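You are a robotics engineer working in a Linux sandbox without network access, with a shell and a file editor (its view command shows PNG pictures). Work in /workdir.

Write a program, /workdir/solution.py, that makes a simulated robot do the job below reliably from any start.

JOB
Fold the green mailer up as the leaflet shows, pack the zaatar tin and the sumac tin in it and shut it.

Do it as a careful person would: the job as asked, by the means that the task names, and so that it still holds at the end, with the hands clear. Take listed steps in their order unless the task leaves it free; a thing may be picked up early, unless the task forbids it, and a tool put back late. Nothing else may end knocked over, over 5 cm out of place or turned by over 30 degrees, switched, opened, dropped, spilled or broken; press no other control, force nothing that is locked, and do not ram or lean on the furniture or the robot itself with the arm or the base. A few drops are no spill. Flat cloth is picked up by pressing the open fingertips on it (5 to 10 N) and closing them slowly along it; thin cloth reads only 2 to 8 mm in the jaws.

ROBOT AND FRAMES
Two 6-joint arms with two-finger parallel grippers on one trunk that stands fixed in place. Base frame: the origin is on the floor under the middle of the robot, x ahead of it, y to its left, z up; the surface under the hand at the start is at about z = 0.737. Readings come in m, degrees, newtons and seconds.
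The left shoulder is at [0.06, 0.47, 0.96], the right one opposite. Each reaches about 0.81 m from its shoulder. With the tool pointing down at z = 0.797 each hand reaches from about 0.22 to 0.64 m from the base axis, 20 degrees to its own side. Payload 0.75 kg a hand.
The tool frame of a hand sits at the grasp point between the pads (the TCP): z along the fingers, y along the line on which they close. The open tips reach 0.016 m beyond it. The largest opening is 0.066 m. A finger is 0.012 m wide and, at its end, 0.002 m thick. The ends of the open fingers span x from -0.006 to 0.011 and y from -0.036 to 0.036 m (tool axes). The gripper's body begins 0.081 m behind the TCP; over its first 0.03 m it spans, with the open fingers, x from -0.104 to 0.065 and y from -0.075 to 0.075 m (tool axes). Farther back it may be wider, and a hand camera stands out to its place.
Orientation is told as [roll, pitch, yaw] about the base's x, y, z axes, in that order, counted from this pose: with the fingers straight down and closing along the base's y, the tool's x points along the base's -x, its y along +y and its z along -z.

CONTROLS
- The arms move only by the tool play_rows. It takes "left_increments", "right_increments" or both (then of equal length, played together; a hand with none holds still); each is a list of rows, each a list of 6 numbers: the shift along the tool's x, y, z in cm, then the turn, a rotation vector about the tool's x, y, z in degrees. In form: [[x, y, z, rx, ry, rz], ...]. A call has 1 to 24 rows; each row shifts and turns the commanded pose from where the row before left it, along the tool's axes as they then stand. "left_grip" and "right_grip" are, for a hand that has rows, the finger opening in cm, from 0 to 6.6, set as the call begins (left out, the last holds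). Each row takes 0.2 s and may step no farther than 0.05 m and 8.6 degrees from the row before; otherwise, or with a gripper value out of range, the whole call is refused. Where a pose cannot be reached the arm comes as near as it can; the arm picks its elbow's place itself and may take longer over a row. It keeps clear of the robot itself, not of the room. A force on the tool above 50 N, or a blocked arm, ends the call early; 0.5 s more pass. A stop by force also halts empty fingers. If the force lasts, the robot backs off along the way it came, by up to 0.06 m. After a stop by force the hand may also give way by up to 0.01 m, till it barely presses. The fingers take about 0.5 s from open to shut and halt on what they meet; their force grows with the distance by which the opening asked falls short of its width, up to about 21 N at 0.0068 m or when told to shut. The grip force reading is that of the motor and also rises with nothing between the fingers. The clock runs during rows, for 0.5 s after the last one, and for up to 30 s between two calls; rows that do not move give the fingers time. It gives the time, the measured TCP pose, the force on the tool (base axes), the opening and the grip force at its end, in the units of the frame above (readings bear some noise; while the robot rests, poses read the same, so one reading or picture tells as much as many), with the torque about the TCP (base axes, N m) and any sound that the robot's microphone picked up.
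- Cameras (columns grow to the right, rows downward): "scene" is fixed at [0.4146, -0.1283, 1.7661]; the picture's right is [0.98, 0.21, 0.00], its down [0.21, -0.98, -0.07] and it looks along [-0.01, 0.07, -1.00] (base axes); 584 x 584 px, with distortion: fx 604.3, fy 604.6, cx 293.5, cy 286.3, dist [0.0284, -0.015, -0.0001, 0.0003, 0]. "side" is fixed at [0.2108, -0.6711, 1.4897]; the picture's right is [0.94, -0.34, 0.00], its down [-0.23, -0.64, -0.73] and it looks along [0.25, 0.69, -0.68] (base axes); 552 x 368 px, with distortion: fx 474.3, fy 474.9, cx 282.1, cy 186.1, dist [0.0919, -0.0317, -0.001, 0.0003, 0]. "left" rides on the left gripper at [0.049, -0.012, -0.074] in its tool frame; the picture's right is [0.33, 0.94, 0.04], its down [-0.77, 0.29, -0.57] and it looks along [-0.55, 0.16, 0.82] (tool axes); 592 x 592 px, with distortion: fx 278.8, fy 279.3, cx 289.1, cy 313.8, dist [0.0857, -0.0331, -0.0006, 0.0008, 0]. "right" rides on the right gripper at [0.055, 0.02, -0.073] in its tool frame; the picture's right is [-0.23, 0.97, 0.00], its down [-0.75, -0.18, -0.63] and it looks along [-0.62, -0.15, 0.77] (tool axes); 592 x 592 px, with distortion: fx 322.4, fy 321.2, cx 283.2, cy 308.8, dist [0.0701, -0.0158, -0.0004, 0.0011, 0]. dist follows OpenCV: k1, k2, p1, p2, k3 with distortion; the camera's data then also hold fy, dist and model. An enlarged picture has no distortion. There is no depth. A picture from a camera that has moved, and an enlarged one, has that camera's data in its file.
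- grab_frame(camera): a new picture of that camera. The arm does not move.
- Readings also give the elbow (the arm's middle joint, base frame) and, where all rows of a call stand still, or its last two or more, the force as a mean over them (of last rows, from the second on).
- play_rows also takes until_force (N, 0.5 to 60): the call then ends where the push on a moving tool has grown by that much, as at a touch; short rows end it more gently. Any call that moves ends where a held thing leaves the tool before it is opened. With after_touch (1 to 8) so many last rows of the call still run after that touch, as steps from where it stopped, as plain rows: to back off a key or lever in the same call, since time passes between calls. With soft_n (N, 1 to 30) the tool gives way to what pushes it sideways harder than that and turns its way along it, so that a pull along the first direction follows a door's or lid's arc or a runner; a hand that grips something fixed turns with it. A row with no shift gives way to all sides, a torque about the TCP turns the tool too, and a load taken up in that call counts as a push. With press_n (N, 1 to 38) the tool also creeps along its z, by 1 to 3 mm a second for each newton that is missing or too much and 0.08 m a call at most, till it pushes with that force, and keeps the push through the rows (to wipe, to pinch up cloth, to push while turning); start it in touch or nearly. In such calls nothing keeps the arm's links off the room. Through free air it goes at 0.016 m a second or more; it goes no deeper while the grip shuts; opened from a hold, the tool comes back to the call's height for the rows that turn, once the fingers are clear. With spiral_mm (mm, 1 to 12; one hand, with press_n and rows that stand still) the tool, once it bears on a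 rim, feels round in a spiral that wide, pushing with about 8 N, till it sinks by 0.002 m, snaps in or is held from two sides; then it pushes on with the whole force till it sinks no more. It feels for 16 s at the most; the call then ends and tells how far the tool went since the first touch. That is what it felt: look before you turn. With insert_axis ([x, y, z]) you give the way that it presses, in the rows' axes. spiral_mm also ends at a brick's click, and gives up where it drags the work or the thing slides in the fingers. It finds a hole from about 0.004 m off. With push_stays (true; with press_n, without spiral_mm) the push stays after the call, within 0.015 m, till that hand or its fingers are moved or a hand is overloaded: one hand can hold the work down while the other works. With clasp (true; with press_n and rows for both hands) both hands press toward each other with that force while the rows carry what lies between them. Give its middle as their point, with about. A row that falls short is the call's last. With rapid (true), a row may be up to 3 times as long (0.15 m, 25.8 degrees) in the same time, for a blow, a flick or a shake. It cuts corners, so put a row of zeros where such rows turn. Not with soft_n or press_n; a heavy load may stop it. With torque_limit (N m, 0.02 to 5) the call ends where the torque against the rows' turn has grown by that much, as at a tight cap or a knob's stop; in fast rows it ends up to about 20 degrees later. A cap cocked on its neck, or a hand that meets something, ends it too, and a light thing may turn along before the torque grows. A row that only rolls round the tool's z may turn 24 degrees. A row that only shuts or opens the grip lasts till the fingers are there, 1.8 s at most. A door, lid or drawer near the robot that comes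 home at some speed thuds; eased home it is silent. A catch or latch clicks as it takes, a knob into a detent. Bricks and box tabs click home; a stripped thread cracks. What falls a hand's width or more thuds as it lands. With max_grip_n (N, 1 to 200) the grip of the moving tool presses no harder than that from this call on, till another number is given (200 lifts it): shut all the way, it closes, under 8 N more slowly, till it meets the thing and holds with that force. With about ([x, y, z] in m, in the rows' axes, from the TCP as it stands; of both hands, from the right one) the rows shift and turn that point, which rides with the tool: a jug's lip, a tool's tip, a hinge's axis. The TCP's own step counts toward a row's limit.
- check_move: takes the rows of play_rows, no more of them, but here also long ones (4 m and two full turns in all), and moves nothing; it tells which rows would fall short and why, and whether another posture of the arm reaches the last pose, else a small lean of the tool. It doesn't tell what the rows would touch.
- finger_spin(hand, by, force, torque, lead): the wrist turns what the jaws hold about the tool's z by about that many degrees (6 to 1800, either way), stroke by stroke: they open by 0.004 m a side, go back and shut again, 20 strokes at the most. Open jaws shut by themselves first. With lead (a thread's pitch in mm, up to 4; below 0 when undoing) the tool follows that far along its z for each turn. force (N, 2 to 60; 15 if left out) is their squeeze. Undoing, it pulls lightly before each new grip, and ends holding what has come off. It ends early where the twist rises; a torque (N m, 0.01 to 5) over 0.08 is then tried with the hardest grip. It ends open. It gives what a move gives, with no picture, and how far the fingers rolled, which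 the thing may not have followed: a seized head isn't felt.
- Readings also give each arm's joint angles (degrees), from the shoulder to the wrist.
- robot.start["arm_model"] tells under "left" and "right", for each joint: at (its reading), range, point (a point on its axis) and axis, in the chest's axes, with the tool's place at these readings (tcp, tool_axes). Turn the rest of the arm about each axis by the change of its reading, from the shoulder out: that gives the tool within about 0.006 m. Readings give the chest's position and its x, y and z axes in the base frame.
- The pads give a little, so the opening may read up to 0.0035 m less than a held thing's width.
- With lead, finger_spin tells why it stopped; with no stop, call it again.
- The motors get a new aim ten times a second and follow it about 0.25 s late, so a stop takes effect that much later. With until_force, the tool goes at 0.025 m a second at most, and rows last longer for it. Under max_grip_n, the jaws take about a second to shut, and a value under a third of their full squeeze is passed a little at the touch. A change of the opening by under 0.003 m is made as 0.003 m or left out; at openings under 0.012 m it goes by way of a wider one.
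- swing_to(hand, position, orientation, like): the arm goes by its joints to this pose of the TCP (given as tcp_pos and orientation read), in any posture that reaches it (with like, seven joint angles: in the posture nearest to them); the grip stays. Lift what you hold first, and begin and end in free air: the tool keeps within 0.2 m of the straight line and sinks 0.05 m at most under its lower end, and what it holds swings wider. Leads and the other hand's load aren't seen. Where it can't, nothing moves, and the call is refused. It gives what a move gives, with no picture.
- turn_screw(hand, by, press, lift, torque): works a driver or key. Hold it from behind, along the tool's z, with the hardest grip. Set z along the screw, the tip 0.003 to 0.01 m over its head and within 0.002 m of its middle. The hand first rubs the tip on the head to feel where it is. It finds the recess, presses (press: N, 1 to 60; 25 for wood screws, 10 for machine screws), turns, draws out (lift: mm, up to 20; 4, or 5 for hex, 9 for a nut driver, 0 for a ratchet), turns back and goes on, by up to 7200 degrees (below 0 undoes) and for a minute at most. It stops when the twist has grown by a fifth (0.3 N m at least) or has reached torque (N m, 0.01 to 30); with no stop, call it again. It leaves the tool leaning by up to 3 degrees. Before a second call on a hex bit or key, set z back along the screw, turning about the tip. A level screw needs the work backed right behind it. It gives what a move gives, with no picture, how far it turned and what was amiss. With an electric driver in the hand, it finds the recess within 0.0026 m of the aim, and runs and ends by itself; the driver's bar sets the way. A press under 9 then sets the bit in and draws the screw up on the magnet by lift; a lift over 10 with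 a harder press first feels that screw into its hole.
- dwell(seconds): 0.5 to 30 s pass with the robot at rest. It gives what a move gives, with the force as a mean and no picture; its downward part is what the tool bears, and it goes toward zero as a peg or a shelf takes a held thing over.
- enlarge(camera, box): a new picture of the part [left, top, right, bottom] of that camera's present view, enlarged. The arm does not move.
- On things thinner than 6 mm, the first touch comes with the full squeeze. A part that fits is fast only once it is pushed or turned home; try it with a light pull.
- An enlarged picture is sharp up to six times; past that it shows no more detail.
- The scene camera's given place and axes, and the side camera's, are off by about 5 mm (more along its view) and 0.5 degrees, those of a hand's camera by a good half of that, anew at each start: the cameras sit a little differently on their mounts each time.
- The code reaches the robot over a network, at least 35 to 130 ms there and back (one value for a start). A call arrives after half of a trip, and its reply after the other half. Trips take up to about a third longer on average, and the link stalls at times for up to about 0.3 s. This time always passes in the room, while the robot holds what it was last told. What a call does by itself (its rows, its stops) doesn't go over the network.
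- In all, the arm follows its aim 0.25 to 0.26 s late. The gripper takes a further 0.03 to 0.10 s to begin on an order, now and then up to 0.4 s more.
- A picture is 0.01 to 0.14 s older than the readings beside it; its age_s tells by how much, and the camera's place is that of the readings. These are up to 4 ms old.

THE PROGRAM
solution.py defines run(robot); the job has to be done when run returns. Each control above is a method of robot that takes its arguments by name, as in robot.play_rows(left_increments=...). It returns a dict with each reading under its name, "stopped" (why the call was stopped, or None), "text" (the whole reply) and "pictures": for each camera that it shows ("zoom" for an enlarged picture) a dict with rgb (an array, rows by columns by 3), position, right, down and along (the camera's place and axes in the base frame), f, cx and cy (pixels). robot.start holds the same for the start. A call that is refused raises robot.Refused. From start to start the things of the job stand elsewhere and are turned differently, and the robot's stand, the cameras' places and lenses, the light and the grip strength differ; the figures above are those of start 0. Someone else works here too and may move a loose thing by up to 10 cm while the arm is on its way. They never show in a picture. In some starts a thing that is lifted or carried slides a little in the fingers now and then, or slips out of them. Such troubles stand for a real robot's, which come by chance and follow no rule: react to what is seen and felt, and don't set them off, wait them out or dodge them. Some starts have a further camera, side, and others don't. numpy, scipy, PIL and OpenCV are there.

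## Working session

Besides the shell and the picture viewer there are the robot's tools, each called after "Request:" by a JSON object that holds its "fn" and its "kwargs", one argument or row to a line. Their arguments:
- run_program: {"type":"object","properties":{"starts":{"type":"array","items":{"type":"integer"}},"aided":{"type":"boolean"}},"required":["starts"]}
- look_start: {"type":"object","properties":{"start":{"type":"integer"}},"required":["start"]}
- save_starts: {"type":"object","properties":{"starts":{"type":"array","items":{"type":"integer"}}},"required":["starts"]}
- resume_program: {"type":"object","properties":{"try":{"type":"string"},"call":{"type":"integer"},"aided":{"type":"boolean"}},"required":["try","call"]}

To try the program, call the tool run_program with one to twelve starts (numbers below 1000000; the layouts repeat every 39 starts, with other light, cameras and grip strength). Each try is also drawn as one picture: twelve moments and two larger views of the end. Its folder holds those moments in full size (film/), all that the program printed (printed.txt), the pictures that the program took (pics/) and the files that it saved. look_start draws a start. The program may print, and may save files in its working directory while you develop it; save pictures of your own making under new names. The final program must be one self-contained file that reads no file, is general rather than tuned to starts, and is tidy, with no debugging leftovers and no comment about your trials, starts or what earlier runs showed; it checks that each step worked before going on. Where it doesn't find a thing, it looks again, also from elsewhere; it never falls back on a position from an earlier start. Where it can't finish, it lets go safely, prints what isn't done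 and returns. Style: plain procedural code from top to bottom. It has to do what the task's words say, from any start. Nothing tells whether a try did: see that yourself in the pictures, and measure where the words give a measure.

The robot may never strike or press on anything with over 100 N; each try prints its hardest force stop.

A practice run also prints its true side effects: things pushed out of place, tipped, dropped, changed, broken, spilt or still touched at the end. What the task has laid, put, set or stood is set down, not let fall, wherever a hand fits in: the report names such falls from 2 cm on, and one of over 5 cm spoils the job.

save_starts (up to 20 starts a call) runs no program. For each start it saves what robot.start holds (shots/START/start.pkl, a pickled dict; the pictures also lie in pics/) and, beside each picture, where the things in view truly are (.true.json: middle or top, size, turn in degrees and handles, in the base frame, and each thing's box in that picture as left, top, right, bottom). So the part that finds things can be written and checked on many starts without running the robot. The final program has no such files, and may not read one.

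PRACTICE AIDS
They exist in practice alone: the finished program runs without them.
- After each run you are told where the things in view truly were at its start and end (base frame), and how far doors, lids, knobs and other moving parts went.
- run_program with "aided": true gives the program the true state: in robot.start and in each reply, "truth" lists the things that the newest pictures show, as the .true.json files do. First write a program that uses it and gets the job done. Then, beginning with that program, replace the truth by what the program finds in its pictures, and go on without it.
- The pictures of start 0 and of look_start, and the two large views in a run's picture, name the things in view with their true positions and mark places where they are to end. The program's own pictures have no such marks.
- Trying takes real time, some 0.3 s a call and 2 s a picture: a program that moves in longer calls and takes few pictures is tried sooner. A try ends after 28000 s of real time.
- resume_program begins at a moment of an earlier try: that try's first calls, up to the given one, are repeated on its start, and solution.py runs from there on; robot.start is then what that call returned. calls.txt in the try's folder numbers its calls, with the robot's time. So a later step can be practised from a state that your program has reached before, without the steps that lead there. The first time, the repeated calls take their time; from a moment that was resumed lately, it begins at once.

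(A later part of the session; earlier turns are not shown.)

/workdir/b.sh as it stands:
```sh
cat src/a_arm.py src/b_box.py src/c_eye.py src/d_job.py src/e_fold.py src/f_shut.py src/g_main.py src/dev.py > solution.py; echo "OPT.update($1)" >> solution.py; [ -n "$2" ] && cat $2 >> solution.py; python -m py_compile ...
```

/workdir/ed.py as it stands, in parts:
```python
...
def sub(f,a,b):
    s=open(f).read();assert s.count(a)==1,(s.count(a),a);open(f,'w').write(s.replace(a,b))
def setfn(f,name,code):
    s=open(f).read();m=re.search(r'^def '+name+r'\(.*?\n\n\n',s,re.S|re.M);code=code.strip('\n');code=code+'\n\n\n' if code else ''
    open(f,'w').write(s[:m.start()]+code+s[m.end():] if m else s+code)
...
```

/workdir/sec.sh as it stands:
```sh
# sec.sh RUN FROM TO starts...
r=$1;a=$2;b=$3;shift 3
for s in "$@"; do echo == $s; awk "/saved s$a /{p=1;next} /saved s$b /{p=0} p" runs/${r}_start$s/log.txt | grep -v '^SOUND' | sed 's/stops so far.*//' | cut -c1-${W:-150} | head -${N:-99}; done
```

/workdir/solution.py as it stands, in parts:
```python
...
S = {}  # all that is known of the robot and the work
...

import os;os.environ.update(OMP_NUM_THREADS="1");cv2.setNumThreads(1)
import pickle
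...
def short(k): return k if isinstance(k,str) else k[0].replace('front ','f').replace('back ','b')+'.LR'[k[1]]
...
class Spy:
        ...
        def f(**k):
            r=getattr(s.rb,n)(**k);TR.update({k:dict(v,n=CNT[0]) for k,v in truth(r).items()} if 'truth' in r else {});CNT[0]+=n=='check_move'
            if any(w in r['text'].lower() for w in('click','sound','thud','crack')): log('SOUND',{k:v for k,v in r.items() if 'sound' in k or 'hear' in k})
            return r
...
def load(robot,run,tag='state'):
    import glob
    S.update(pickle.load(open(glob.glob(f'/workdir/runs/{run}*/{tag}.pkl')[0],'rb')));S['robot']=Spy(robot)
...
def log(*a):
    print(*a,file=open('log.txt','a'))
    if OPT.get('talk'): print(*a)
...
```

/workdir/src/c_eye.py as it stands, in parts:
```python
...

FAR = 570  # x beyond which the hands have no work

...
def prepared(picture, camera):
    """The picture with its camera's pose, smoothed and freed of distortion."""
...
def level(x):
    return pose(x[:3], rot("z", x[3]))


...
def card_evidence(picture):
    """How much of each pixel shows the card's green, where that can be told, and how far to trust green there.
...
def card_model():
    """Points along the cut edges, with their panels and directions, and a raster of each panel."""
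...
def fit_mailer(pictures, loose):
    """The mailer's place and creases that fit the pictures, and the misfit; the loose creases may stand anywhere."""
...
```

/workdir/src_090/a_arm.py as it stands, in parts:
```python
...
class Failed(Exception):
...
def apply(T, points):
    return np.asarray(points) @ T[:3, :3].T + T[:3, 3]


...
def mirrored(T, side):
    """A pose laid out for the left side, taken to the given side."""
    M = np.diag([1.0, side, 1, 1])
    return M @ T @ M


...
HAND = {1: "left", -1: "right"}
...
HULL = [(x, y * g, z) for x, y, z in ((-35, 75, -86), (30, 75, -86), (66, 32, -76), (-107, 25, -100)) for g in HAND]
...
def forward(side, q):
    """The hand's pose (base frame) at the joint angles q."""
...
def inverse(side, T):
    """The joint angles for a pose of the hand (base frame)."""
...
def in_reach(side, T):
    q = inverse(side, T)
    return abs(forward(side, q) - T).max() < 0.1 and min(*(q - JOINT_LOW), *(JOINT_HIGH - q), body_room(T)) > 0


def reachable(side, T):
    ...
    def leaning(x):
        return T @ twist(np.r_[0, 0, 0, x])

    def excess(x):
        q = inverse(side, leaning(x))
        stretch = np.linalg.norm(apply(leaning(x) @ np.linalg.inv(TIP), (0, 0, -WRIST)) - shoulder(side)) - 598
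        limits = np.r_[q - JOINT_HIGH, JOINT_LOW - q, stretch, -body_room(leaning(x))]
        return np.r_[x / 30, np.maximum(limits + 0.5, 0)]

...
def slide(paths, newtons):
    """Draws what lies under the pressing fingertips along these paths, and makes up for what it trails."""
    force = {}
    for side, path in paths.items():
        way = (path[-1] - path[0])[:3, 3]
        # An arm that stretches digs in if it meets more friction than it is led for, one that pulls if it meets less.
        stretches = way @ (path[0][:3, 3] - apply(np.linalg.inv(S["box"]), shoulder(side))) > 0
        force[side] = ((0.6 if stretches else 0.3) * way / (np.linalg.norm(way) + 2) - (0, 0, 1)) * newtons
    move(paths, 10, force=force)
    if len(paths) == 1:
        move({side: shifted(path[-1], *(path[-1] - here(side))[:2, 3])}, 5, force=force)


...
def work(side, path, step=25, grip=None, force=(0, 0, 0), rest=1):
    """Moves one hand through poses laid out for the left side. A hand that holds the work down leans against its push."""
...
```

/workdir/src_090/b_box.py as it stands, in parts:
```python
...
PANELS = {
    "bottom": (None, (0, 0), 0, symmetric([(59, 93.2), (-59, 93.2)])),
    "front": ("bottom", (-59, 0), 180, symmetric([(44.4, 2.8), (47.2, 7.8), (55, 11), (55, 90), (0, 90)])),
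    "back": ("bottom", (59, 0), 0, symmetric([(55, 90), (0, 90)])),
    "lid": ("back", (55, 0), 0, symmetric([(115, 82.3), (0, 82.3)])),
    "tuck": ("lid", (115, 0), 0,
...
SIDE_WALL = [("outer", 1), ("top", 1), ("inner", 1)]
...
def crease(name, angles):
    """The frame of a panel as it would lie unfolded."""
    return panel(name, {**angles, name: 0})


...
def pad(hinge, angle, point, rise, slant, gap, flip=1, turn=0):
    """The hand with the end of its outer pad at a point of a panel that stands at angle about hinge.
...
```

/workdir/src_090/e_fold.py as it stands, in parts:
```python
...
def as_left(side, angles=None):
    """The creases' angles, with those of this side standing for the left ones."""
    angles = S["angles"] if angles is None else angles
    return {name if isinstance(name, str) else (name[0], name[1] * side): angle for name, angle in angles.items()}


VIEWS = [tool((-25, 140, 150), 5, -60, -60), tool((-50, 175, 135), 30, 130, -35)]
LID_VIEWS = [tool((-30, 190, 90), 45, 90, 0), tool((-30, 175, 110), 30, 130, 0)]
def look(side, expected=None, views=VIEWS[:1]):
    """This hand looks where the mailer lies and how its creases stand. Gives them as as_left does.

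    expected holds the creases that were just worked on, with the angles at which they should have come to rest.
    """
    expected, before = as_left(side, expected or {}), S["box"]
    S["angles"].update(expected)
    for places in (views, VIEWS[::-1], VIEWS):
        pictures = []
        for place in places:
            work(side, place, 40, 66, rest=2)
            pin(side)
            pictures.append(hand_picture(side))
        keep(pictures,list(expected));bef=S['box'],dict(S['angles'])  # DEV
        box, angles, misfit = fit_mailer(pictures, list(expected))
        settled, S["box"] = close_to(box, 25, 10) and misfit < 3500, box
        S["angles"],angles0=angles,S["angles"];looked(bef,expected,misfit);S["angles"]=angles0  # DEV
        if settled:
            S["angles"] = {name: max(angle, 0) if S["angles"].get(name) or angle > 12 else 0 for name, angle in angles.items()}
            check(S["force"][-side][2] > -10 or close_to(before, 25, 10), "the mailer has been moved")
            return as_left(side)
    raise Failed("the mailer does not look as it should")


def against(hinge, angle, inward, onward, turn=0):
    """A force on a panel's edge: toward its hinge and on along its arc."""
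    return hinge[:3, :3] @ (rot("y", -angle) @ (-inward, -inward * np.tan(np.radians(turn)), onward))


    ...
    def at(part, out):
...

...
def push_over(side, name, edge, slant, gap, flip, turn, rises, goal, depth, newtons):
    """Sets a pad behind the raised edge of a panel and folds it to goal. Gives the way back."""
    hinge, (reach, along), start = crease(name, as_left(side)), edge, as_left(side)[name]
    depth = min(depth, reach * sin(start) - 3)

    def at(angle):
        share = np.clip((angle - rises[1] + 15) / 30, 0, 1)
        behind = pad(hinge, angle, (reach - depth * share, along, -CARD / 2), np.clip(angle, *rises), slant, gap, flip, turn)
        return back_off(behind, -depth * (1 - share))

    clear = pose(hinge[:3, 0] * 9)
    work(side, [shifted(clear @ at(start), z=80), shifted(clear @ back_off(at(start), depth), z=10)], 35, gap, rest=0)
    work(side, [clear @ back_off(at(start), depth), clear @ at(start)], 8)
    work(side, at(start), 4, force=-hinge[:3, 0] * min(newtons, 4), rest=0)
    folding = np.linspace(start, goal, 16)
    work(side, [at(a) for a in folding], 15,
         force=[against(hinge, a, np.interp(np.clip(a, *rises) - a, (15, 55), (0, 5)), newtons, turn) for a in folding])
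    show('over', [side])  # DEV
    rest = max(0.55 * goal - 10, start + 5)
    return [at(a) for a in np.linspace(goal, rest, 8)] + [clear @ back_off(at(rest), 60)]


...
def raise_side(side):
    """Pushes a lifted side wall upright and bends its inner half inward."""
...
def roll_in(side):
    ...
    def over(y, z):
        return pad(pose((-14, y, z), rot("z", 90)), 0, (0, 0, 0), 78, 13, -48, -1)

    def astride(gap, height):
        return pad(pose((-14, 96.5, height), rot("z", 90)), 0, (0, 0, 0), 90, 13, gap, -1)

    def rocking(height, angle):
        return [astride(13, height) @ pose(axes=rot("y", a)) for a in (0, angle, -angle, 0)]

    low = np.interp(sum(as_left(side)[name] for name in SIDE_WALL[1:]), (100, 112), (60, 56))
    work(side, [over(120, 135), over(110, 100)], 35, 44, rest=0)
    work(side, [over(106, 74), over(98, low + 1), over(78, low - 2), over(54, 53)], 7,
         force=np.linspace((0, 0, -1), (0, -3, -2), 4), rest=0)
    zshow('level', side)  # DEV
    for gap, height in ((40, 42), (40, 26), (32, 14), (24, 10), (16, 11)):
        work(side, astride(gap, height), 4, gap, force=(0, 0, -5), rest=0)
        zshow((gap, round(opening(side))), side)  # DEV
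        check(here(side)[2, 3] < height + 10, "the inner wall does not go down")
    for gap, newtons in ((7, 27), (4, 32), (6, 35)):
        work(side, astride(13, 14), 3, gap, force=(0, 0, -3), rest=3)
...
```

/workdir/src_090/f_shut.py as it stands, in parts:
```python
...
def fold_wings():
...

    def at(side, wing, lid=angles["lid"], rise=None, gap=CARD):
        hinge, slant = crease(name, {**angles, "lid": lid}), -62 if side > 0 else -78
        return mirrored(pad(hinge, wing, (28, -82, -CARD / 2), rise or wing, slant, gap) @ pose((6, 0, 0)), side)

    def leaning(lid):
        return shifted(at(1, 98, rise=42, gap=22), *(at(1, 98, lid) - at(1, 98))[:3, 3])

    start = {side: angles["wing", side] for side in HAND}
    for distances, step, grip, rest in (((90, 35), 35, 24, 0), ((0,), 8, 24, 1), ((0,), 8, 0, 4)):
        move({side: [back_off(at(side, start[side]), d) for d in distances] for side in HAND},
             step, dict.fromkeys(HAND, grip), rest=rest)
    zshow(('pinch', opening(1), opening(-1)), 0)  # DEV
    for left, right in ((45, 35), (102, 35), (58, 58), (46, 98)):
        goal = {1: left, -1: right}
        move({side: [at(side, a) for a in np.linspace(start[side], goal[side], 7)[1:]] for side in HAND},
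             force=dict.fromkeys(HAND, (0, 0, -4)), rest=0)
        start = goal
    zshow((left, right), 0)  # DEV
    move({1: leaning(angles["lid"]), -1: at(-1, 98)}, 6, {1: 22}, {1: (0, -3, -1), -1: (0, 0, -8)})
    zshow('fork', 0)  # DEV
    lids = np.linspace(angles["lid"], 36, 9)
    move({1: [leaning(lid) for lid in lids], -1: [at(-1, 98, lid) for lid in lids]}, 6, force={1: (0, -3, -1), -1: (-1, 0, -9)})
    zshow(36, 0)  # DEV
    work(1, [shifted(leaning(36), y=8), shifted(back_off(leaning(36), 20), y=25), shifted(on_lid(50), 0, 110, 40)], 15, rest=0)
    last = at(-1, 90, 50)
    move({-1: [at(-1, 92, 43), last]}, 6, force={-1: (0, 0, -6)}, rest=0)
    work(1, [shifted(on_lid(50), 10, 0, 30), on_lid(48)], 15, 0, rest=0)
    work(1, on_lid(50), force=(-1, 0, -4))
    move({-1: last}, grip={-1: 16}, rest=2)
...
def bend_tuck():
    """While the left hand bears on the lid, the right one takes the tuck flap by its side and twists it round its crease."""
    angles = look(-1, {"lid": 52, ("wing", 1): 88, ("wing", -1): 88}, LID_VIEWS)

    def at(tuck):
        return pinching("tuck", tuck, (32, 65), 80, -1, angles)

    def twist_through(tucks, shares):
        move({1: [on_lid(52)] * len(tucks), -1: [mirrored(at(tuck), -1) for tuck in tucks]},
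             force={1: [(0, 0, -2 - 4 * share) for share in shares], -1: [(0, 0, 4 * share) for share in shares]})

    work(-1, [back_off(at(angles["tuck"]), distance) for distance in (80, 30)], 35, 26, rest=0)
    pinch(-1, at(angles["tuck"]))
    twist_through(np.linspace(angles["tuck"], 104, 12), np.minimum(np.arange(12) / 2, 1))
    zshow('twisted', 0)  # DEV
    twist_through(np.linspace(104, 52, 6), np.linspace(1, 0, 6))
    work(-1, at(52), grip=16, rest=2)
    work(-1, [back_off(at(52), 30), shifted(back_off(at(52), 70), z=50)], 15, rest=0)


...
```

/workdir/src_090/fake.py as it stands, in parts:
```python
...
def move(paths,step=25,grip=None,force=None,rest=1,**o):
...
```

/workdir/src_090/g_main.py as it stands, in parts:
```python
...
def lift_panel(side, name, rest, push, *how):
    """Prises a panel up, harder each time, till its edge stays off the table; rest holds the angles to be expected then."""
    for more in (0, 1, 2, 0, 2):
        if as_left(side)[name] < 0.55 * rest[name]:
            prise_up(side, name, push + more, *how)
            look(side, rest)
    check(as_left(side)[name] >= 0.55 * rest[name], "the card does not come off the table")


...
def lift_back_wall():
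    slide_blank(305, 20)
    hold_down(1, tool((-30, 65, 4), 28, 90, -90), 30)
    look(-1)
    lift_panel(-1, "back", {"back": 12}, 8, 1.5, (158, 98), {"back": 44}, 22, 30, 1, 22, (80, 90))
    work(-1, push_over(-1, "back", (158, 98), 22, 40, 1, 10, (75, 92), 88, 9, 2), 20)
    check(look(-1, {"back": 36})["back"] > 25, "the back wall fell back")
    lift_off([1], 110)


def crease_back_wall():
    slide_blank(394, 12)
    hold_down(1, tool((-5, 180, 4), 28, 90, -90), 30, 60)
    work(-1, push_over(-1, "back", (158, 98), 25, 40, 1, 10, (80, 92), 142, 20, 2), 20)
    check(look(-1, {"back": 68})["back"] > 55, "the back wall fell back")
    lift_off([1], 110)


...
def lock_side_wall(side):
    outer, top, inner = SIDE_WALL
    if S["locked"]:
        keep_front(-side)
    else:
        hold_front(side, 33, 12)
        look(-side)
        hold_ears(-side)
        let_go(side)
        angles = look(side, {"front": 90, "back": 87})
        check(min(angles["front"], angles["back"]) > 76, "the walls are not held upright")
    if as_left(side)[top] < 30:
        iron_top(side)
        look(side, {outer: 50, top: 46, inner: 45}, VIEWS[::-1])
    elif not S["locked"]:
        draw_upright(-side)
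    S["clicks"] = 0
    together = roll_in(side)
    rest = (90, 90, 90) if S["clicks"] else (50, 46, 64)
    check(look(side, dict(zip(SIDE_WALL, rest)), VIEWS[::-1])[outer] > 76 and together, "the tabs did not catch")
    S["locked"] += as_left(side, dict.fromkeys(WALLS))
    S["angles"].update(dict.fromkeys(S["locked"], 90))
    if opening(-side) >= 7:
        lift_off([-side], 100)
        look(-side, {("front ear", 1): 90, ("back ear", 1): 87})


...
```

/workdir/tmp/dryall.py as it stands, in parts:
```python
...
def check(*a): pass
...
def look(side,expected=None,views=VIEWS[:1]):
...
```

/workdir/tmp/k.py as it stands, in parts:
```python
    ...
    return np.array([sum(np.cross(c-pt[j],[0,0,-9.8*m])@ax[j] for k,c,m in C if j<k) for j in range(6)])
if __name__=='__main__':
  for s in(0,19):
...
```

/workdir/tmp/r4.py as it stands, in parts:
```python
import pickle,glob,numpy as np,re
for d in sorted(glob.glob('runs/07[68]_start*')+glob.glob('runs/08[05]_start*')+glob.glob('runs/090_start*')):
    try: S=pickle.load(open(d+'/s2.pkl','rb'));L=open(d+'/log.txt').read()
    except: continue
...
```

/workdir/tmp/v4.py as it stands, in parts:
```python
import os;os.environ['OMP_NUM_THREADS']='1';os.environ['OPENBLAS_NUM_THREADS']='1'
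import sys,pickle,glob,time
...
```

```bash
cd /workdir && sed -i 's/^FAR = 570/FAR = 590/' src/c_eye.py && sh b.sh "stop=3" && cat > tmp/v5.py <<'E'
import os;os.environ['OMP_NUM_THREADS']='1';os.environ['OPENBLAS_NUM_THREADS']='1'
import sys,pickle,glob,time
exec(open('solution.py').read())
S['model']=card_model()
def hands_mask(p): return ~p['free']
def setup(f):
    d=pickle.load(open(f,'rb'));S['box']=d['box'];S['table']=d['box'][2,3]-1.5
    S['angles']=d['angles'];S['locked']=[k for k,v in d['angles'].items() if abs(v-90)<.3 and k not in d['tag'] and abs(d['angles'].get(('top',-1),0)-90)<1 and ('top',-1) not in d['tag']]
    P=[prepared(q,q['pose']) for q in d['pics']]
    return d,[{**p,**card_evidence(p)} for p in P]
def one(f):
    R=[]
    for tr in (1,.3):
        d,P=setup(f)
        for p in P: p['trust']=np.where(p['trust']<1,tr,1).astype('f4')
        b,a,e=fit_mailer(P,d['tag']);R.append((a,e))
    ks=[k for k in d['true'] if k[0]!='top' and abs(R[0][0][k]-R[1][0][k])>2]
    return f[5:-4].replace('_start',':').replace('/look',':'),[round(e) for a,e in R],[(short(k),round(R[0][0][k]),round(R[1][0][k]),round(d['true'][k])) for k in ks]
if __name__=='__main__':
    fs=[]
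    for d in sorted(glob.glob('runs/085_start*')+glob.glob('runs/090_start*')):
        for l in open(d+'/log.txt'):
            m=re.match(r'L(\d+) .*?(\d+)$',l)
            if m and int(m.group(1))<36 and int(m.group(2))>330: fs.append(f'{d}/look{int(m.group(1)):02d}.pkl')
    print(len(fs));fs=fs[::max(1,len(fs)//70)]
    from multiprocessing import Pool
    for n,e,ks in Pool(2).imap(one,fs,1):
        if ks: print(n,*e,*['%s=%d>%d/%d'%k for k in ks],flush=True)
E
timeout 560 python tmp/v5.py
```

```text
95
085:11:04 496 94 wingR=3>0/1
085:15:21 355 209 back=50>48/54
085:15:23 384 225 innerR=36>38/36
085:15:25 361 121 back=80>83/83 wingR=2>0/1
085:15:27 366 67 lid=-2>4/0 wingL=2>-1/0
085:15:31 471 161 wingL=-3>-1/0
085:15:33 450 118 wingL=-3>0/0
085:15:34 442 101 back=86>89/89 lid=3>1/0
085:2:05 419 93 wingR=3>1/1
085:2:23 365 73 innerR=35>37/37
085:2:31 363 132 wingL=-5>-1/0
085:22:13 361 109 back=64>53/51
085:22:14 465 137 back=65>53/51 fearL=87>90/91 bearR=1>-1/-1
085:22:22 530 174 back=60>56/56
085:22:32 748 576 lid=2>0/0 wingR=2>-1/-1
085:28:05 528 126 wingR=7>0/1
085:31:05 379 85 wingR=6>1/1
085:36:24 747 239 wingR=-3>1/1
085:36:25 463 94 lid=0>4/2 wingR=-1>2/1
085:36:30 386 94 lid=-2>3/2 wingL=1>-1/0
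085:36:34 439 57 back=84>87/87
085:36:35 488 98 lid=-2>4/2 wingL=1>-1/0
090:1:24 608 139 lid=-1>9/11
090:1:25 680 116 lid=-2>8/11 wingL=3>-3/-1 innerR=53>47/39
090:1:26 801 123 lid=-2>8/11 wingL=3>-4/-1
090:1:27 405 108 wingL=-6>0/-1
090:1:28 781 121 lid=3>7/10 wingR=1>-1/1
090:1:29 797 113 lid=2>8/10 wingR=3>-1/1
090:1:30 600 139 innerL=33>35/40
090:1:31 609 108 fearL=89>87/90
090:1:32 531 106 wingL=-5>0/-1 wingR=2>-1/1
090:1:33 841 130 lid=5>9/10 wingL=-4>0/-1 wingR=6>0/1
090:14:27 482 103 wingL=0>-3/0
090:14:28 487 98 wingL=1>-2/0
090:14:30 496 127 wingL=2>0/0 wingR=3>0/1
090:14:32 362 97 tuck=4>0/0 innerL=12>15/5 wingL=3>0/0
090:14:34 502 88 wingL=3>0/0
090:14:35 368 121 tuck=2>0/0 wingR=2>0/1
090:16:24 731 109 front=90>94/90 wingR=-3>1/1
090:16:30 459 118 wingL=-3>-1/0
090:16:32 413 79 wingL=-4>0/0
090:16:33 427 78 wingL=-4>0/0
090:21:27 437 117 tuck=-3>1/0
090:23:32 373 95 tuck=0>2/0
090:25:22 424 81 outerR=50>47/47 innerR=29>31/29 fearR=92>89/91 bearR=89>87/87
090:25:26 371 233 front=90>76/90
090:25:28 693 113 lid=0>7/9 wingL=14>1/0 wingR=4>-1/1
090:25:29 641 152 lid=0>6/9 tuck=-1>3/0 fearL=87>85/87 wingL=18>7/0 wingR=6>-2/1
090:25:30 872 167 lid=3>6/9 wingL=11>6/0 wingR=5>-1/1
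090:25:31 566 153 wingL=18>4/0 wingR=5>-1/1
090:25:32 703 127 lid=4>6/9 wingL=8>6/0 wingR=4>-1/1
090:25:33 886 112 lid=4>9/9 wingL=8>2/0 wingR=7>0/1
090:25:34 871 130 lid=2>9/9 wingL=18>3/0 wingR=8>-1/1
090:25:35 728 161 lid=4>9/9 tuck=6>2/0 wingL=16>9/0 wingR=11>-1/1
090:3:04 485 124 outerR=1>-1/0 wingR=-8>-2/1
090:3:33 403 106 back=94>91/89 lid=2>6/8 wingL=-4>-1/-1
090:6:04 506 75 wingR=6>1/1
090:6:22 397 278 front=96>86/88 fearR=91>88/91
090:6:30 372 146 innerL=35>37/41
090:6:34 490 83 wingL=3>1/0
```

```bash
cd /workdir && for d in runs/085_start* runs/090_start*; do echo -n "${d#runs/}: "; awk '/saved s7 /{p=1;next} /saved s11 /{p=0} p' $d/log.txt | grep -E '^(top|bent|FAIL)' | sed -E 's/stops so far.*//; s/box\[[^]]*\]//; s/[LR]e\[[^]]*\]F\[[^]]*\]//; s/(wing|tuck|bear|fear|front|back|lid)[LR]?=[-0-9\/?]*//g; s/outer[LR]=/o/g; s/top[LR]=/t/g; s/inner[LR]=/i/g; s/FAIL.*/FAIL/; s/^top/|/; s/^bent/>/' | tr '\n' ' ' | tr -s ' ' | cut -c1-200; echo; done | grep -v '^$'; W=130 N=40 sh sec.sh 090 9 11 14
```

```text
085_start11: | t19 i41 > o92 t11 i68 FAIL FAIL FAIL 
085_start15: | t1 i1 | t16 i52 > o91 t7 i73 | t9 i54 > o90 t16 i80 
085_start19: | t11 i60 > o92 t5 i80 FAIL FAIL FAIL 
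085_start2: | t18 i39 > o92 t8 i76 | t13 i51 > o90 t15 i82 
085_start22: | t16 i40 > o92 t12 i66 FAIL FAIL FAIL 
085_start28: | t12 i49 > o92 t7 i74 | o1 t15 i53 > o90 i80 
085_start31: | t7 i55 > o92 i76 | o-0 t18 i42 > o90 t20 i72 
085_start36: | t15 i46 > o91 t11 i78 FAIL FAIL FAIL 
085_start4: | t11 i48 > o89 t2 i82 | t14 i46 > o90 t16 i75 
085_start9: | t18 i44 > o92 t12 i66 | t13 i48 > o90 t18 i75 
090_start1: | t10 i52 > o94 t14 i60 | t12 i46 > o90 t16 i82 
090_start10: 
090_start12: 
090_start14: | t4 | t24 i45 > o92 t13 i66 | o-0 t39 i17 > o87 t75 i16 FAIL FAIL FAIL 
090_start16: | t13 i46 > o92 i63 | t12 i50 > o90 t20 i77 
090_start18: 
090_start20: 
090_start21: | t9 i56 > o92 t12 i62 | t13 i52 > o88 t15 i82 
090_start23: | t12 i48 > o91 t23 i63 | o2 t14 i62 > o24 t8 i44 FAIL > o81 t13 i92 FAIL FAIL 
090_start25: | t23 i40 > o92 t18 i60 | t11 i51 > o90 t16 i79 
090_start3: | t15 i51 > o94 i61 | t11 i54 > o90 t13 i78 
090_start6: | t10 i52 > o92 i67 | t12 i51 > o90 t16 i83 
== 14
L27 lid=-3/0 482
('in', 5, 0, -2) box[2,-1,-3,0,0] front=89 back=88 bearL=87
top Le[2,-1,0]F[-1,12,6]  outerL=-0 topL=39 innerL=17
L28 lid=-3/0 topL=4/16 innerL=11/4 487
bent Le[-1,1,-1]F[-3,7,2] box[1,0,-3,0,0] outerL=87 topL=75 innerL=16 bearL=89
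L29 lid=-3/0 outerL=47? topL=9/37 innerL=29/5 391
saved s10 t 796.4
L30 topL=7/37 innerL=26/5 fearL=87/90 491
laid Le[-1,-1,2]F[-4,5,3] box[0,0,-3,0,0] outerL=90 topL=51 innerL=6
(12, np.float64(58.5)) Le[-13,-4,-8]F[-4,2,8]  outerL=89 topL=94 innerL=10
(24, np.float64(57.8)) Le[-14,0,-7]F[-4,6,25]  topL=99 innerL=7
(32, np.float64(57.5)) Le[-14,1,-5]F[-4,4,33] 
(39, np.float64(57.4)) Le[-14,2,-4]F[5,-2,42] 
L31 lid=-3/0 outerL=49? topL=47/55 innerL=12/5 347
level Le[0,-4,11]F[-10,14,20] box[1,0,-3,0,0] outerL=68 topL=106 innerL=0 fearL=154 bearL=150
(40, 41) Le[-1,-6,14]F[-9,10,20]  outerL=73 topL=99 innerL=7 fearL=158 bearL=155
FAIL t 834.5 the inner wall does not go down lock_side_wall:1587 roll_in:1216
L32 outerL=48 topL=49/59 innerL=12/5 fearL=92 bearL=91/87 innerR=90/87 [-2, -7, 0] 352
L33 topL=50/59 innerL=13/5 innerR=90/87 83
L34 topL=50/58 innerL=12/5 innerR=90/87 488
level Le[-1,-10,19]F[-6,7,19]  outerL=80 topL=91 innerL=-21 fearL=90 bearL=88 innerR=87
(40, 44) Le[-1,-3,14]F[-8,12,21]  outerL=71 topL=112 innerL=-19 bearL=88
FAIL t 889.3 the inner wall does not go down lock_side_wall:1587 roll_in:1216
L35 outerL=48 topL=51/61 innerL=5/-4 fearL=85/90 bearL=84 innerR=90/87 [0, -4, 1] 367
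L36 topL=51/61 innerL=6/-4 fearL=85/90 bearL=84/87 innerR=90/87 82
L37 topL=51/61 innerL=6/-4 innerR=90/87 500
level Le[-3,-14,18]F[-4,5,14]  lid=0 outerL=90 topL=71 innerL=-23 bearL=90
(40, 45) Le[-3,-11,17]F[-8,7,20]  outerL=86 topL=88
FAIL t 944.0 the inner wall does not go down lock_side_wall:1587 roll_in:1216
```

```bash
cd /workdir && for s in 0 2 5 9 13 15 17 19 22 27 28 30 33 36; do echo -n "$s: "; for d in runs/07[68]_start$s runs/08[05]_start$s; do [ -f $d/log.txt ] && { grep -E '^(top|bent).*top[LR]' $d/log.txt | sed -E 's/^top.*top([LR])=([-0-9]+).*/\1\2/; s/^bent.*top[LR]=([-0-9]+).*/>\1/' | tr '\n' ' '; echo -n '| '; } ; done; echo; done; N=24 W=110 sh sec.sh 080 9 11 30; N=40 W=110 sh sec.sh 090 10 11 6
```

```text
0: R24 >14 | R19 >9 L26 >59 | 
2: R16 >3 L15 | R39 >30 | R20 >3 | R18 >8 L13 >15 | 
5: R18 >10 L18 >21 | R14 >9 L20 >24 | 
9: R40 >34 | R18 >12 L13 >18 | 
13: | R23 >17 | R18 >12 L9 >14 | 
15: R25 >15 | R1 R16 >7 L9 >16 | 
17: | | R36 R43 >37 L22 >54 | 
19: R27 >23 L12 >15 | R11 >5 | 
22: | R34 >30 L23 >53 | R37 >32 | R16 >12 | 
27: R1 R22 >13 L14 | R18 >11 | R16 >10 | 
28: R-2 R11 >5 | R12 >7 L15 | 
30: R40 >36 L21 L22 >25 >91 | R3 R19 >10 L39 >71 | 
33: | R18 >10 L10 >19 | 
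36: R15 >9 | R15 >11 | 
== 30
L30 129
('in', 5, -3, -3) box[-6,5,-1,3,0] front=89 back=88 fearL=87 bearL=84
top Le[2,-2,2]F[-3,11,5] box[-4,4,-1,2,0] front=90 topL=39 innerL=16
L31 lid=-3/0 topL=4/16 innerL=12/3 155
bent Le[0,-2,1]F[-2,4,3] box[-4,7,-1,2,0] front=89 outerL=90 topL=71 innerL=14 fearL=90 bearL=90
L32 lid=-4/0 outerL=48? topL=11/35 innerL=24/4 fearL=84/87 161
saved s10 t 866.2
L33 topL=10/35 innerL=22/4 fearL=83/87 78
laid Le[-1,-2,3]F[-4,5,4] box[-3,8,-1,0,0] topL=51 innerL=6
(12, np.float64(57.6)) Le[-16,-4,-9]F[-3,2,7] box[-3,7,-1,0,0] outerL=85 topL=95 innerL=11
(24, np.float64(56.9)) Le[-17,-1,-8]F[-4,6,24]  innerL=14
(32, np.float64(56.9)) Le[-17,0,-6]F[-5,7,33]  fearL=92 bearL=91
(39, np.float64(57.0)) Le[-17,-1,-5]F[-4,6,42] box[-3,7,-1,-1,0]
L34 outerL=50? topL=47/54 innerL=8/4 fearL=84/87 [0, 3, -1] 99
level Le[1,0,0]F[-3,7,3] box[-3,6,-1,1,0] topL=91 innerL=8 fearL=89 bearL=89
(40, 40) Le[-2,1,-2]F[-5,9,5] box[-5,7,-1,3,0] outerL=88 topL=98 innerL=20
(40, 40) Le[-2,1,-2]F[0,1,4] box[-5,7,-1,2,0] innerL=38
STOP Le[-3,3,-13]F[-2,3,1] Re[-2,-3,-2]F[1,3,0] box[-4,7,-1,2,0] outerL=90 innerL=53 stopped in row 4 (left ha
(32, 32) Le[-3,-1,-2]F[-1,1,4]  innerL=54
(24, 25) Le[-2,-3,1]F[4,-8,0]  outerL=89 innerL=62
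(16, 18) Le[-3,-2,1]F[2,-4,1]  topL=78 innerL=92
('shut', 8.7) Le[-2,0,-2]F[5,-10,-5]  outerL=90 topL=72 innerL=108
(15, 0, 9.2, 7) Le[-2,0,-3]F[1,1,16]  back=89 topL=83 innerL=97 heard: click, click
up Le[0,-1,1]F[1,-2,-4] box[-3,6,-1,1,0] innerL=96
== 6
L31 topL=10/4 innerL=34/41 497
laid Le[-3,-4,4]F[-5,4,5] box[-4,4,3,1,0] topL=10 innerL=59
(12, np.float64(64.3)) Le[-10,-4,-2]F[-5,6,16]  topL=20 innerL=81
(24, np.float64(58.3)) Le[-10,-1,-6]F[-1,4,23]  outerL=84 topL=86 innerL=31 bearL=89
(32, np.float64(57.8)) Le[-11,2,-5]F[5,-3,34]  topL=92 innerL=17 fearL=90
(39, np.float64(57.6)) Le[-11,2,-4]F[4,-7,42]  fearL=89
L32 outerL=50? topL=46/50 innerL=48/42 ERR[-0.6  3.6 -0.1]t0 328
level Le[-2,-2,1]F[-5,10,4] box[-4,5,3,0,0] outerL=90 topL=56 innerL=47 fearL=90 bearL=90
(40, 40) Le[-2,2,-4]F[-6,8,3] box[-3,5,3,0,0] outerL=88 topL=72 innerL=56
(40, 40) Le[-3,2,-5]F[0,0,5]  outerL=87 topL=79 innerL=64
(32, 32) Le[-1,1,-4]F[2,-2,4] box[-2,2,3,-1,0] outerL=88 topL=86 innerL=72
(24, 22) Le[-2,-1,-1]F[6,-11,-2]  innerL=79
(16, 16) Le[0,2,-2]F[5,-7,-4] box[-1,1,3,-1,0] outerL=90 topL=70 innerL=109
('shut', 8.8) Le[-3,1,-5]F[7,-11,-2] box[-2,3,3,0,0] topL=70
(16, 0, 9.0, 6) Le[-2,1,-2]F[-5,7,19]  topL=81 innerL=100 heard: click, click
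up Le[1,0,-1]F[0,-2,-6] box[-2,3,3,-1,0] front=89
pressed Le[-2,0,-2]F[2,0,22]  topL=95 innerL=86
L33 outerL=86/90 topL=86/94 innerL=99? ERR[-0.3  4.6  0.4]t0 [2, -3, 0] 325
```

```bash
cd /workdir && for d in runs/085_start* runs/090_start*; do awk '/saved s14 /{p=1;next} /saved s15 /{p=0} p' $d/log.txt | grep -E "^(\('pinch|L.*wingR)" | sed -E 's/[LR]e\[[^]]*\]F\[[^]]*\]//g; s/(top|inner|outer|bear|fear)[LR]=[-0-9\/?]*//g;s/stops so far.*//' | head -3 | tr '\n' ' ' | tr -s ' ' | cut -c1-190 | sed "s|^|${d#runs/}: |"; done; cat src/fake.py; cat tmp/dryall.py; grep -n "^def" src/dry.py
```

```text
085_start15: ('pinch', 1.8, 1.8) box[1,3,-1,0,0] wingR=-1 L41 lid=56 wingL=88 wingR=89 ERR[ 3.4 -0.5 -0.9]t0 [3, 1, -1] 30 L42 lid=57/54 tuck=44? wingR=91/88 928 
085_start2: L39 tuck=4/0 wingR=5/1 [-1, 6, -1] 690 ('pinch', 1.9, 1.9) box[-2,0,-1,0,0] lid=-0 wingR=-0 L41 lid=56/52 wingL=88 wingR=87 ERR[ 4.3 1. -0.1]t0 [1, -4, -1] 27 
085_start28: ('pinch', 1.7, 1.7) box[4,-3,0,-1,0] wingR=-0 L41 lid=60/54 wingL=88 wingR=75/88 [2, -5, -1] 40 L42 lid=54 tuck=2 wingL=89 wingR=76/88 [0, 7, -1] 463 
085_start31: ('pinch', 1.8, 1.8) box[-2,5,-1,0,0] wingR=-1 L41 lid=53 wingL=88 wingR=89 ERR[ 3.4 -1.7 -0.9]t0 43 L42 lid=54 tuck=49? wingR=93/88 874 
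085_start4: ('pinch', 1.9, 1.9) wingR=0 L40 lid=52/49 wingL=88 wingR=90 ERR[ 2.6 -1.4 -1.5]t0 34 L41 lid=54 tuck=48? wingR=91/88 868 
085_start9: ('pinch', 2.0, 1.7) box[3,-2,1,-1,0] wingR=0 L40 lid=53 wingL=88 wingR=88 ERR[ 2.7 -0.7 -0.7]t0 85 L41 lid=53 tuck=46? wingR=93/88 [0, 4, 0] 999 
090_start1: ('pinch', 0.0, 0.0) box[0,-5,10,-17,5] lid=22 wingL=9 L40 lid=52/57 wingL=-3/-9 wingR=7/-2 ERR[ 1.9 -2.5 -0.9]t0 [-24, -32, -28] 209 L41 lid=59 wingL=-8 wingR=-3 526 
090_start16: ('pinch', 1.9, 1.9) box[-3,-1,0,1,0] wingL=-1 L40 lid=57 wingL=81/88 wingR=90 697 
090_start21: ('pinch', 0.0, 0.0) box[-4,5,2,0,0] lid=11 L40 lid=92/44 wingL=88/-7 wingR=88/-4 ERR[ 1.1 -4.7 -1. ]t0 [-57, -12, 5] 1140 L41 lid=46 wingL=-6 wingR=-4 ERR[-2.3 -3.5 0.3]t0 [3, -1, -1] 84 
090_start25: L38 lid=2/8 tuck=5/-0 wingL=16/-0 wingR=6/1 1186 L39 lid=-0/8 tuck=-12/-0 wingL=18/-0 wingR=9/1 2147 ('pinch', 1.9, 0.0) box[-1,1,5,-1,2] lid=4 wingL=18 
090_start3: ('pinch', 0.0, 0.0) box[5,1,34,-1,34] wingL=6 wingR=8 L40 lid=62 wingL=-3 wingR=50/-6 [26, 12, -3] 741 L41 lid=63 wingL=-3 wingR=-5 139 
090_start6: ('pinch', 1.8, 1.8) box[-4,4,3,0,0] wingR=-0 L40 lid=57 wingL=79/88 wingR=87 [3, -4, -3] 889 
exec(open('src/dry.py').read())
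for f in ('e_fold','f_shut'): exec(open(f'src/{f}.py').read())
import inspect
S.update(aim={},gaps={1:66,-1:66},angles={},skip=(),log=[],lim=8)
for g in HAND: S['aim'][g]=mirrored(tool((330,380,960),0,0,-30),g)
here=aimed;S['force']={g:np.zeros(3) for g in HAND};S['adrift']=set()
def show(*a,**k): pass
def opening(g): return max(S['gaps'][g],3)
def move(paths,step=25,grip=None,force=None,rest=1,**o):
    paths={g:S['box']@np.reshape(p,(-1,4,4)) for g,p in paths.items()};S['gaps'].update(grip or {});W={}
    for i in range(max(map(len,paths.values()))):
        ways={g:difference(S['aim'][g],paths[g][i]) for g in paths};A=dict(S['aim'])
        n=1+int(max(max(np.linalg.norm(w[:3])/15,np.linalg.norm(w[3:])/10) for w in ways.values()))
        for k in range(1,n+1):
            for g in paths:
                S['aim'][g]=between(g,A[g],paths[g][i],k/n);q=inverse(g,S['aim'][g])
                if not in_reach(g,S['aim'][g]) or q[1]>66 or q[4]<14: W['.LR'[g]+('near' if in_reach(g,S['aim'][g]) else 'REACH')]=(0,q.round().astype(int).tolist(),i)
            for key,v in clear({g:aimed(g) for g in HAND},S['gaps'],S['angles'],30,S['skip']).items():
                if (key[0] in ['.LR'[g] for g in paths] or 'hand' in key) and v[0]<(30 if key[2:] in('hand','plat') else S['lim']) and v[0]<W.get(key,(99,))[0]: W[key]=v+(i,)
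    S['log'].append(({g:aimed(g) for g in HAND},dict(S['gaps']),dict(S['angles'])))
    fr=[f for f in inspect.stack()[1:] if f.function not in('work','<module>')]
    if W and str(W)!=S.get('lw'): print(len(S['log'])-1,fr[0].function if fr else '',*[f'{k}={v}'.replace(' ','').replace("'",'') for k,v in W.items()])
    S['lw']=str(W)
def touch_down(poses,n): move(poses);return poses
def pics(idx,az=-150,el=25,out='tmp/m.png'):
    ims=[draw(*S['log'][i],az,el,320,.75) for i in idx];ims+=[ims[0]*0]*(-len(ims)%4 if len(ims)>4 else 0)
    cv2.imwrite(out,np.vstack([np.hstack(ims[i:i+4]) for i in range(0,len(ims),4)]))
import sys,warnings;warnings.simplefilter('ignore')
for f in 'a_arm b_box c_eye d_job e_fold f_shut g_main'.split(): exec(open(f'src/{f}.py').read())
import inspect
np.set_printoptions(suppress=True,precision=0,linewidth=200)
def show(*a,**k): pass
zshow=log=show
def check(*a): pass
here=aimed;S['force']={g:np.zeros(3) for g in HAND};S['adrift']=set()
def opening(g): return max(S['gaps'][g],3)
def move(paths,step=25,grip=None,force=None,rest=1,**o):
    S['gaps'].update(grip or {})
    fr=[f.function for f in inspect.stack(0)[1:] if f.function not in('work','<module>','go','pinch','follow','touch_down','lift_off','twist_through','slide')]
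    for g,p in paths.items():
        for T in S['box']@np.reshape(p,(-1,4,4)):
            try: R=reachable(g,T);l=np.linalg.norm(difference(T,R)[3:])
            except Failed: l=99
            S['Q'].setdefault((fr[-1],fr[0],'.LR'[g]),[]).append(np.r_[inverse(g,T),l,body_room(T) if 'body_room' in globals() else 99]);S['aim'][g]=T
def touch_down(poses,n): move(poses);return poses
def look(side,expected=None,views=VIEWS[:1]):
    S['angles'].update(as_left(side,expected or {}))
    for v in views: work(side,v,grip=66)
    return as_left(side)
def find_tin(n): return S['tins'][n]
def hand_picture(g): pass
def ring_middle(p,n): return n
def board_home(): return level((380,-19,750,74))
def go(y,x=305):
    S['board size']=np.array([216,108]);S['clicks']=0
    S.update(box=level((x,y,743,0)),table=742,angles=dict.fromkeys(list(PANELS)[1:],0),locked=[],packed=[],aim={},gaps={1:66,-1:66},Q={},tins=dict(zaatar=np.array([330,300,780.]),sumac=np.array([420,300,780.])))
    for g in HAND: S['aim'][g]=mirrored(tool((330,380,960),0,0,-30),g)
    for _,f,*a in STEPS[2:17]: f(*a)
    for k,Q in S['Q'].items():
        Q=np.array(Q);w=[]
        if abs(Q[:,5]).max()>160: w.append(('q6',(Q[:,5]%360).min().round(),(Q[:,5]%360).max().round()))
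        if abs(Q[:,3]).max()>120: w.append(('q4',Q[:,3].min().round(),Q[:,3].max().round()))
        if Q[:,6].max()>0.5: w.append(('lean',Q[:,6].max().round(),Q[Q[:,6].argmax(),:6].round().tolist()))
        if Q[:,7].min()<20: w.append(('body',Q[:,7].min().round()))
        if w: print(y,*k,str(w).replace('np.float64',''))
for y in map(int,sys.argv[1:]): go(y)
6:def hexa(lo,hi): return np.array([(x,y,z) for z,(x0,x1,y0,y1) in(lo,hi) for x,y in((x0,y0),(x1,y0),(x1,y1),(x0,y1))],float)
7:def blk(x0,x1,y0,y1,z0,z1): return hexa((z0,(x0,x1,y0,y1)),(z1,(x0,x1,y0,y1)))
9:def parts(gap):
17:def cloud(gap):
27:def pdist(name,ang,P):
32:def clear(H,gaps,ang,lim=12,skip=()):
45:def draw(H,gaps,ang,az=-150,el=25,size=400,k=.9):
56:def qs(g,T): return inverse(g,S['box']@T).round().astype(int).tolist(),in_reach(g,S['box']@T)
```

```bash
cd /workdir && cat > tmp/e.py <<'E'
from ed import *
setfn(A,'body_room','''
def body_room(side, T):
    """How far the gripper's body keeps off the trunk, in truth and as the robot reads it, allowing for a push that lowers it."""
    read = forward(side, inverse(side, T) - S["offsets"][side])
    return (np.r_[apply(T, HULL), apply(read, HULL)][:, ::2] - (188, 852)).max(1).min()
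''')
sub(A,'body_room(T)) > 0','body_room(side, T)) > 0')
sub(A,'-body_room(leaning(x))','-body_room(side, leaning(x))')
sub(A,'''    move(paths, 10, force=force)
    if len(paths) == 1:''','''    for poses in zip(*paths.values()):
        move(dict(zip(paths, poses)), 10, force=force, rest=0)
        for side in paths:
            force[side][2] += np.clip(0.3 * (S["reply"][HAND[side] + "_wrist_force"][2] - newtons), -2, 6)
        log('sl',[(round(S["reply"][HAND[g] + "_wrist_force"][2]),round(force[g][2])) for g in paths])  # DEV
    if len(paths) == 1:''')
sub(E,'''            S["angles"] = {name: max(angle, 0) if S["angles"].get(name) or angle > 12 else 0 for name, angle in angles.items()}
''','''            worked = ["lid"] + [name for name, angle in S["angles"].items() if angle]
            S["angles"] = {name: max(angle, 0) if name in worked or angle > 12 else 0 for name, angle in angles.items()}
''')
sub(E,'''def against(hinge''','''def slope(side, name):
    """The angle at which the edge by which a panel is lifted stands over its crease. The back wall is lifted by the lid."""
    return as_left(side)[name] + 0.65 * S["angles"]["lid"] * (name == "back")


def against(hinge''')
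sub(E,'edge, as_left(side)[name]\n','edge, slope(side, name)\n')
sub(E,'''    low = np.interp(sum(as_left(side)[name] for name in SIDE_WALL[1:]), (100, 112), (60, 56))
    work(side, [over(120, 135), over(110, 100)], 35, 44, rest=0)
    work(side, [over(106, 74), over(98, low + 1), over(78, low - 2), over(54, 53)], 7,''','''    bend = sum(as_left(side)[name] for name in SIDE_WALL[1:])
    out, low = np.interp(bend, (55, 88), (9, 0)), np.interp(bend, (55, 88, 100, 112), (69, 60, 60, 56))
    work(side, [over(120 + out, 135), over(110 + 2 * out, 100)], 35, 44, rest=0)
    work(side, [over(106 + 2 * out, 74 + out), over(98 + out, low + 1), over(78, low - 2), over(54, 53)], 7,''')
sub(F,'def at(side, wing, lid=angles["lid"], rise','def at(side, wing, lid=0, rise')
sub(F,'(((90, 35), 35, 24, 0), ((0,), 8, 24, 1), ((0,), 8, 0, 4))','(((90, 35), 35, 38, 0), ((0,), 8, 38, 1), ((0,), 8, 0, 4))')
sub(F,'at(side, start[side]), d)','at(side, start[side], angles["lid"]), d)')
sub(F,'''    for left, right in ((45''','''    check(min(map(opening, HAND)) > 0.8, "the fingers missed a wing")
    for left, right in ((45''')
sub(F,'leaning(angles["lid"]), -1','leaning(0), -1')
sub(F,'np.linspace(angles["lid"], 36, 9)','np.linspace(0, 36, 9)')
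sub(F,'''88}, LID_VIEWS)
''','''88}, LID_VIEWS)
    check(min(angles["wing", side] for side in HAND) > 45, "a wing has stayed outside")
''')
sub(G,'''    for more in (0, 1, 2, 0, 2):
        if as_left(side)[name] < 0.55''','''    for more in (0, 0.5, 1.5, 0.5, 2.5):
        if slope(side, name) < 0.55''')
sub(G,'check(as_left(side)[name] >= 0.55','check(slope(side, name) >= 0.55')
sub(G,'{"back": 12}, 8, 1.5','{"back": 8.5}, 6, 2')
sub(G,'88, 9, 2), 20)\n    check(look(-1, {"back": 36})["back"] > 25,','88, 13, 2), 20)\n    look(-1, {"back": 36})\n    check(slope(-1, "back") > 25,')
sub(G,'142, 20, 2)','142 + min(S["angles"]["lid"], 12), 20, 2)')
sub(G,'check(min(angles["front"], angles["back"]) > 76,','check(angles["front"] > 68 and angles["back"] > 74,')
sub('tmp/dryall.py',"body_room(T) if","body_room(g,T) if")
sub('tmp/dryall.py',"S['adrift']=set()","S['adrift']=set();S['offsets']={g:np.zeros(6) for g in HAND};S['reply']={n+'_wrist_force':[0,0,12] for n in HAND.values()}")
sub('src/fake.py',"S['adrift']=set()","S['adrift']=set();S['offsets']={g:np.zeros(6) for g in HAND}")
E
PYTHONPATH=. python tmp/e.py; python tmp/dryall.py -35 | cut -c1-170; cat > tmp/k1.py <<'E'
exec(open('src/fake.py').read());zshow=show
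S['box']=level((394,-35,743,0));S['locked']=['x'];S['lim']=25
for lid in (0,10,18):
    print('lid',lid)
    S['angles']={'front':90,'back':88,'lid':lid,('outer',1):0,('top',1):4,('inner',1):20,**{(n,-1):90 for n in('outer','top','inner','front ear','back ear')},('front ear',1):90,('back ear',1):88}
    S['skip']=[k for k in PANELS if k not in('lid','tuck',('wing',1))]
    S['aim'][-1]=S['box']@mirrored(pad(crease("front", {}), 90, (30, -51, 0), 90, -21, 0),-1);S['gaps'][-1]=3
    S['aim'][1]=S['box']@VIEWS[0]
    raise_side(1)
E
python tmp/k1.py; for s in 23 20; do sh at.sh 090_start$s; done
```

```text
-35 lift_back_wall hold_down L [('body', (12.0))]
-35 lift_back_wall lift_back_wall L [('body', (12.0))]
-35 fold_ears sweep_ear L [('body', (18.0))]
-35 fold_lid bend_tuck R [('q4', (123.0), (141.0))]
-35 push_box_aside push_box_aside L [('lean', (11.0), [-60.0, 79.0, 11.0, -14.0, 68.0, -147.0])]
lid 0
1 raise_side L:table=(22,f-,1)
2 raise_side L:table=(22,f-,0)
3 raise_side L:table=(22,f-,0) R:hand=(3,cam,19)
4 raise_side R:hand=(3,cam,0)
lid 10
5 raise_side L:tuck=(18,d405,0)
6 raise_side L:table=(22,f-,1)
7 raise_side L:table=(22,f-,0)
8 raise_side L:table=(22,f-,0) L:wingL=(12,cam,16) L:tuck=(6,cam,10) L:lid=(10,cam,15) R:hand=(3,cam,19)
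9 raise_side L:lid=(10,cam,1) L:tuck=(7,cam,4) L:wingL=(12,cam,1) R:hand=(3,cam,0)
lid 18
10 raise_side L:tuck=(20,d405,0)
11 raise_side L:table=(22,f-,1)
12 raise_side L:table=(22,f-,0)
13 raise_side L:table=(22,f-,0) L:wingL=(-1,cam,18) L:tuck=(-1,cam,14) L:lid=(-1,cam,18) R:hand=(3,cam,19)
14 raise_side L:lid=(-1,cam,0) L:tuck=(-1,cam,0) L:wingL=(-1,cam,0) R:hand=(3,cam,0)
runs/090_start23 s1=116 s2=181 s3=273 s4=318 s5=399 s6=430 s7=494 s8=540 s9=650 s10=759
runs/090_start20 s1=70 s2=135
```

```bash
cd /workdir && sh b.sh "stop=1,run='090_start23',first=2,last=2,talk=1"
```

```text
(no output)
```

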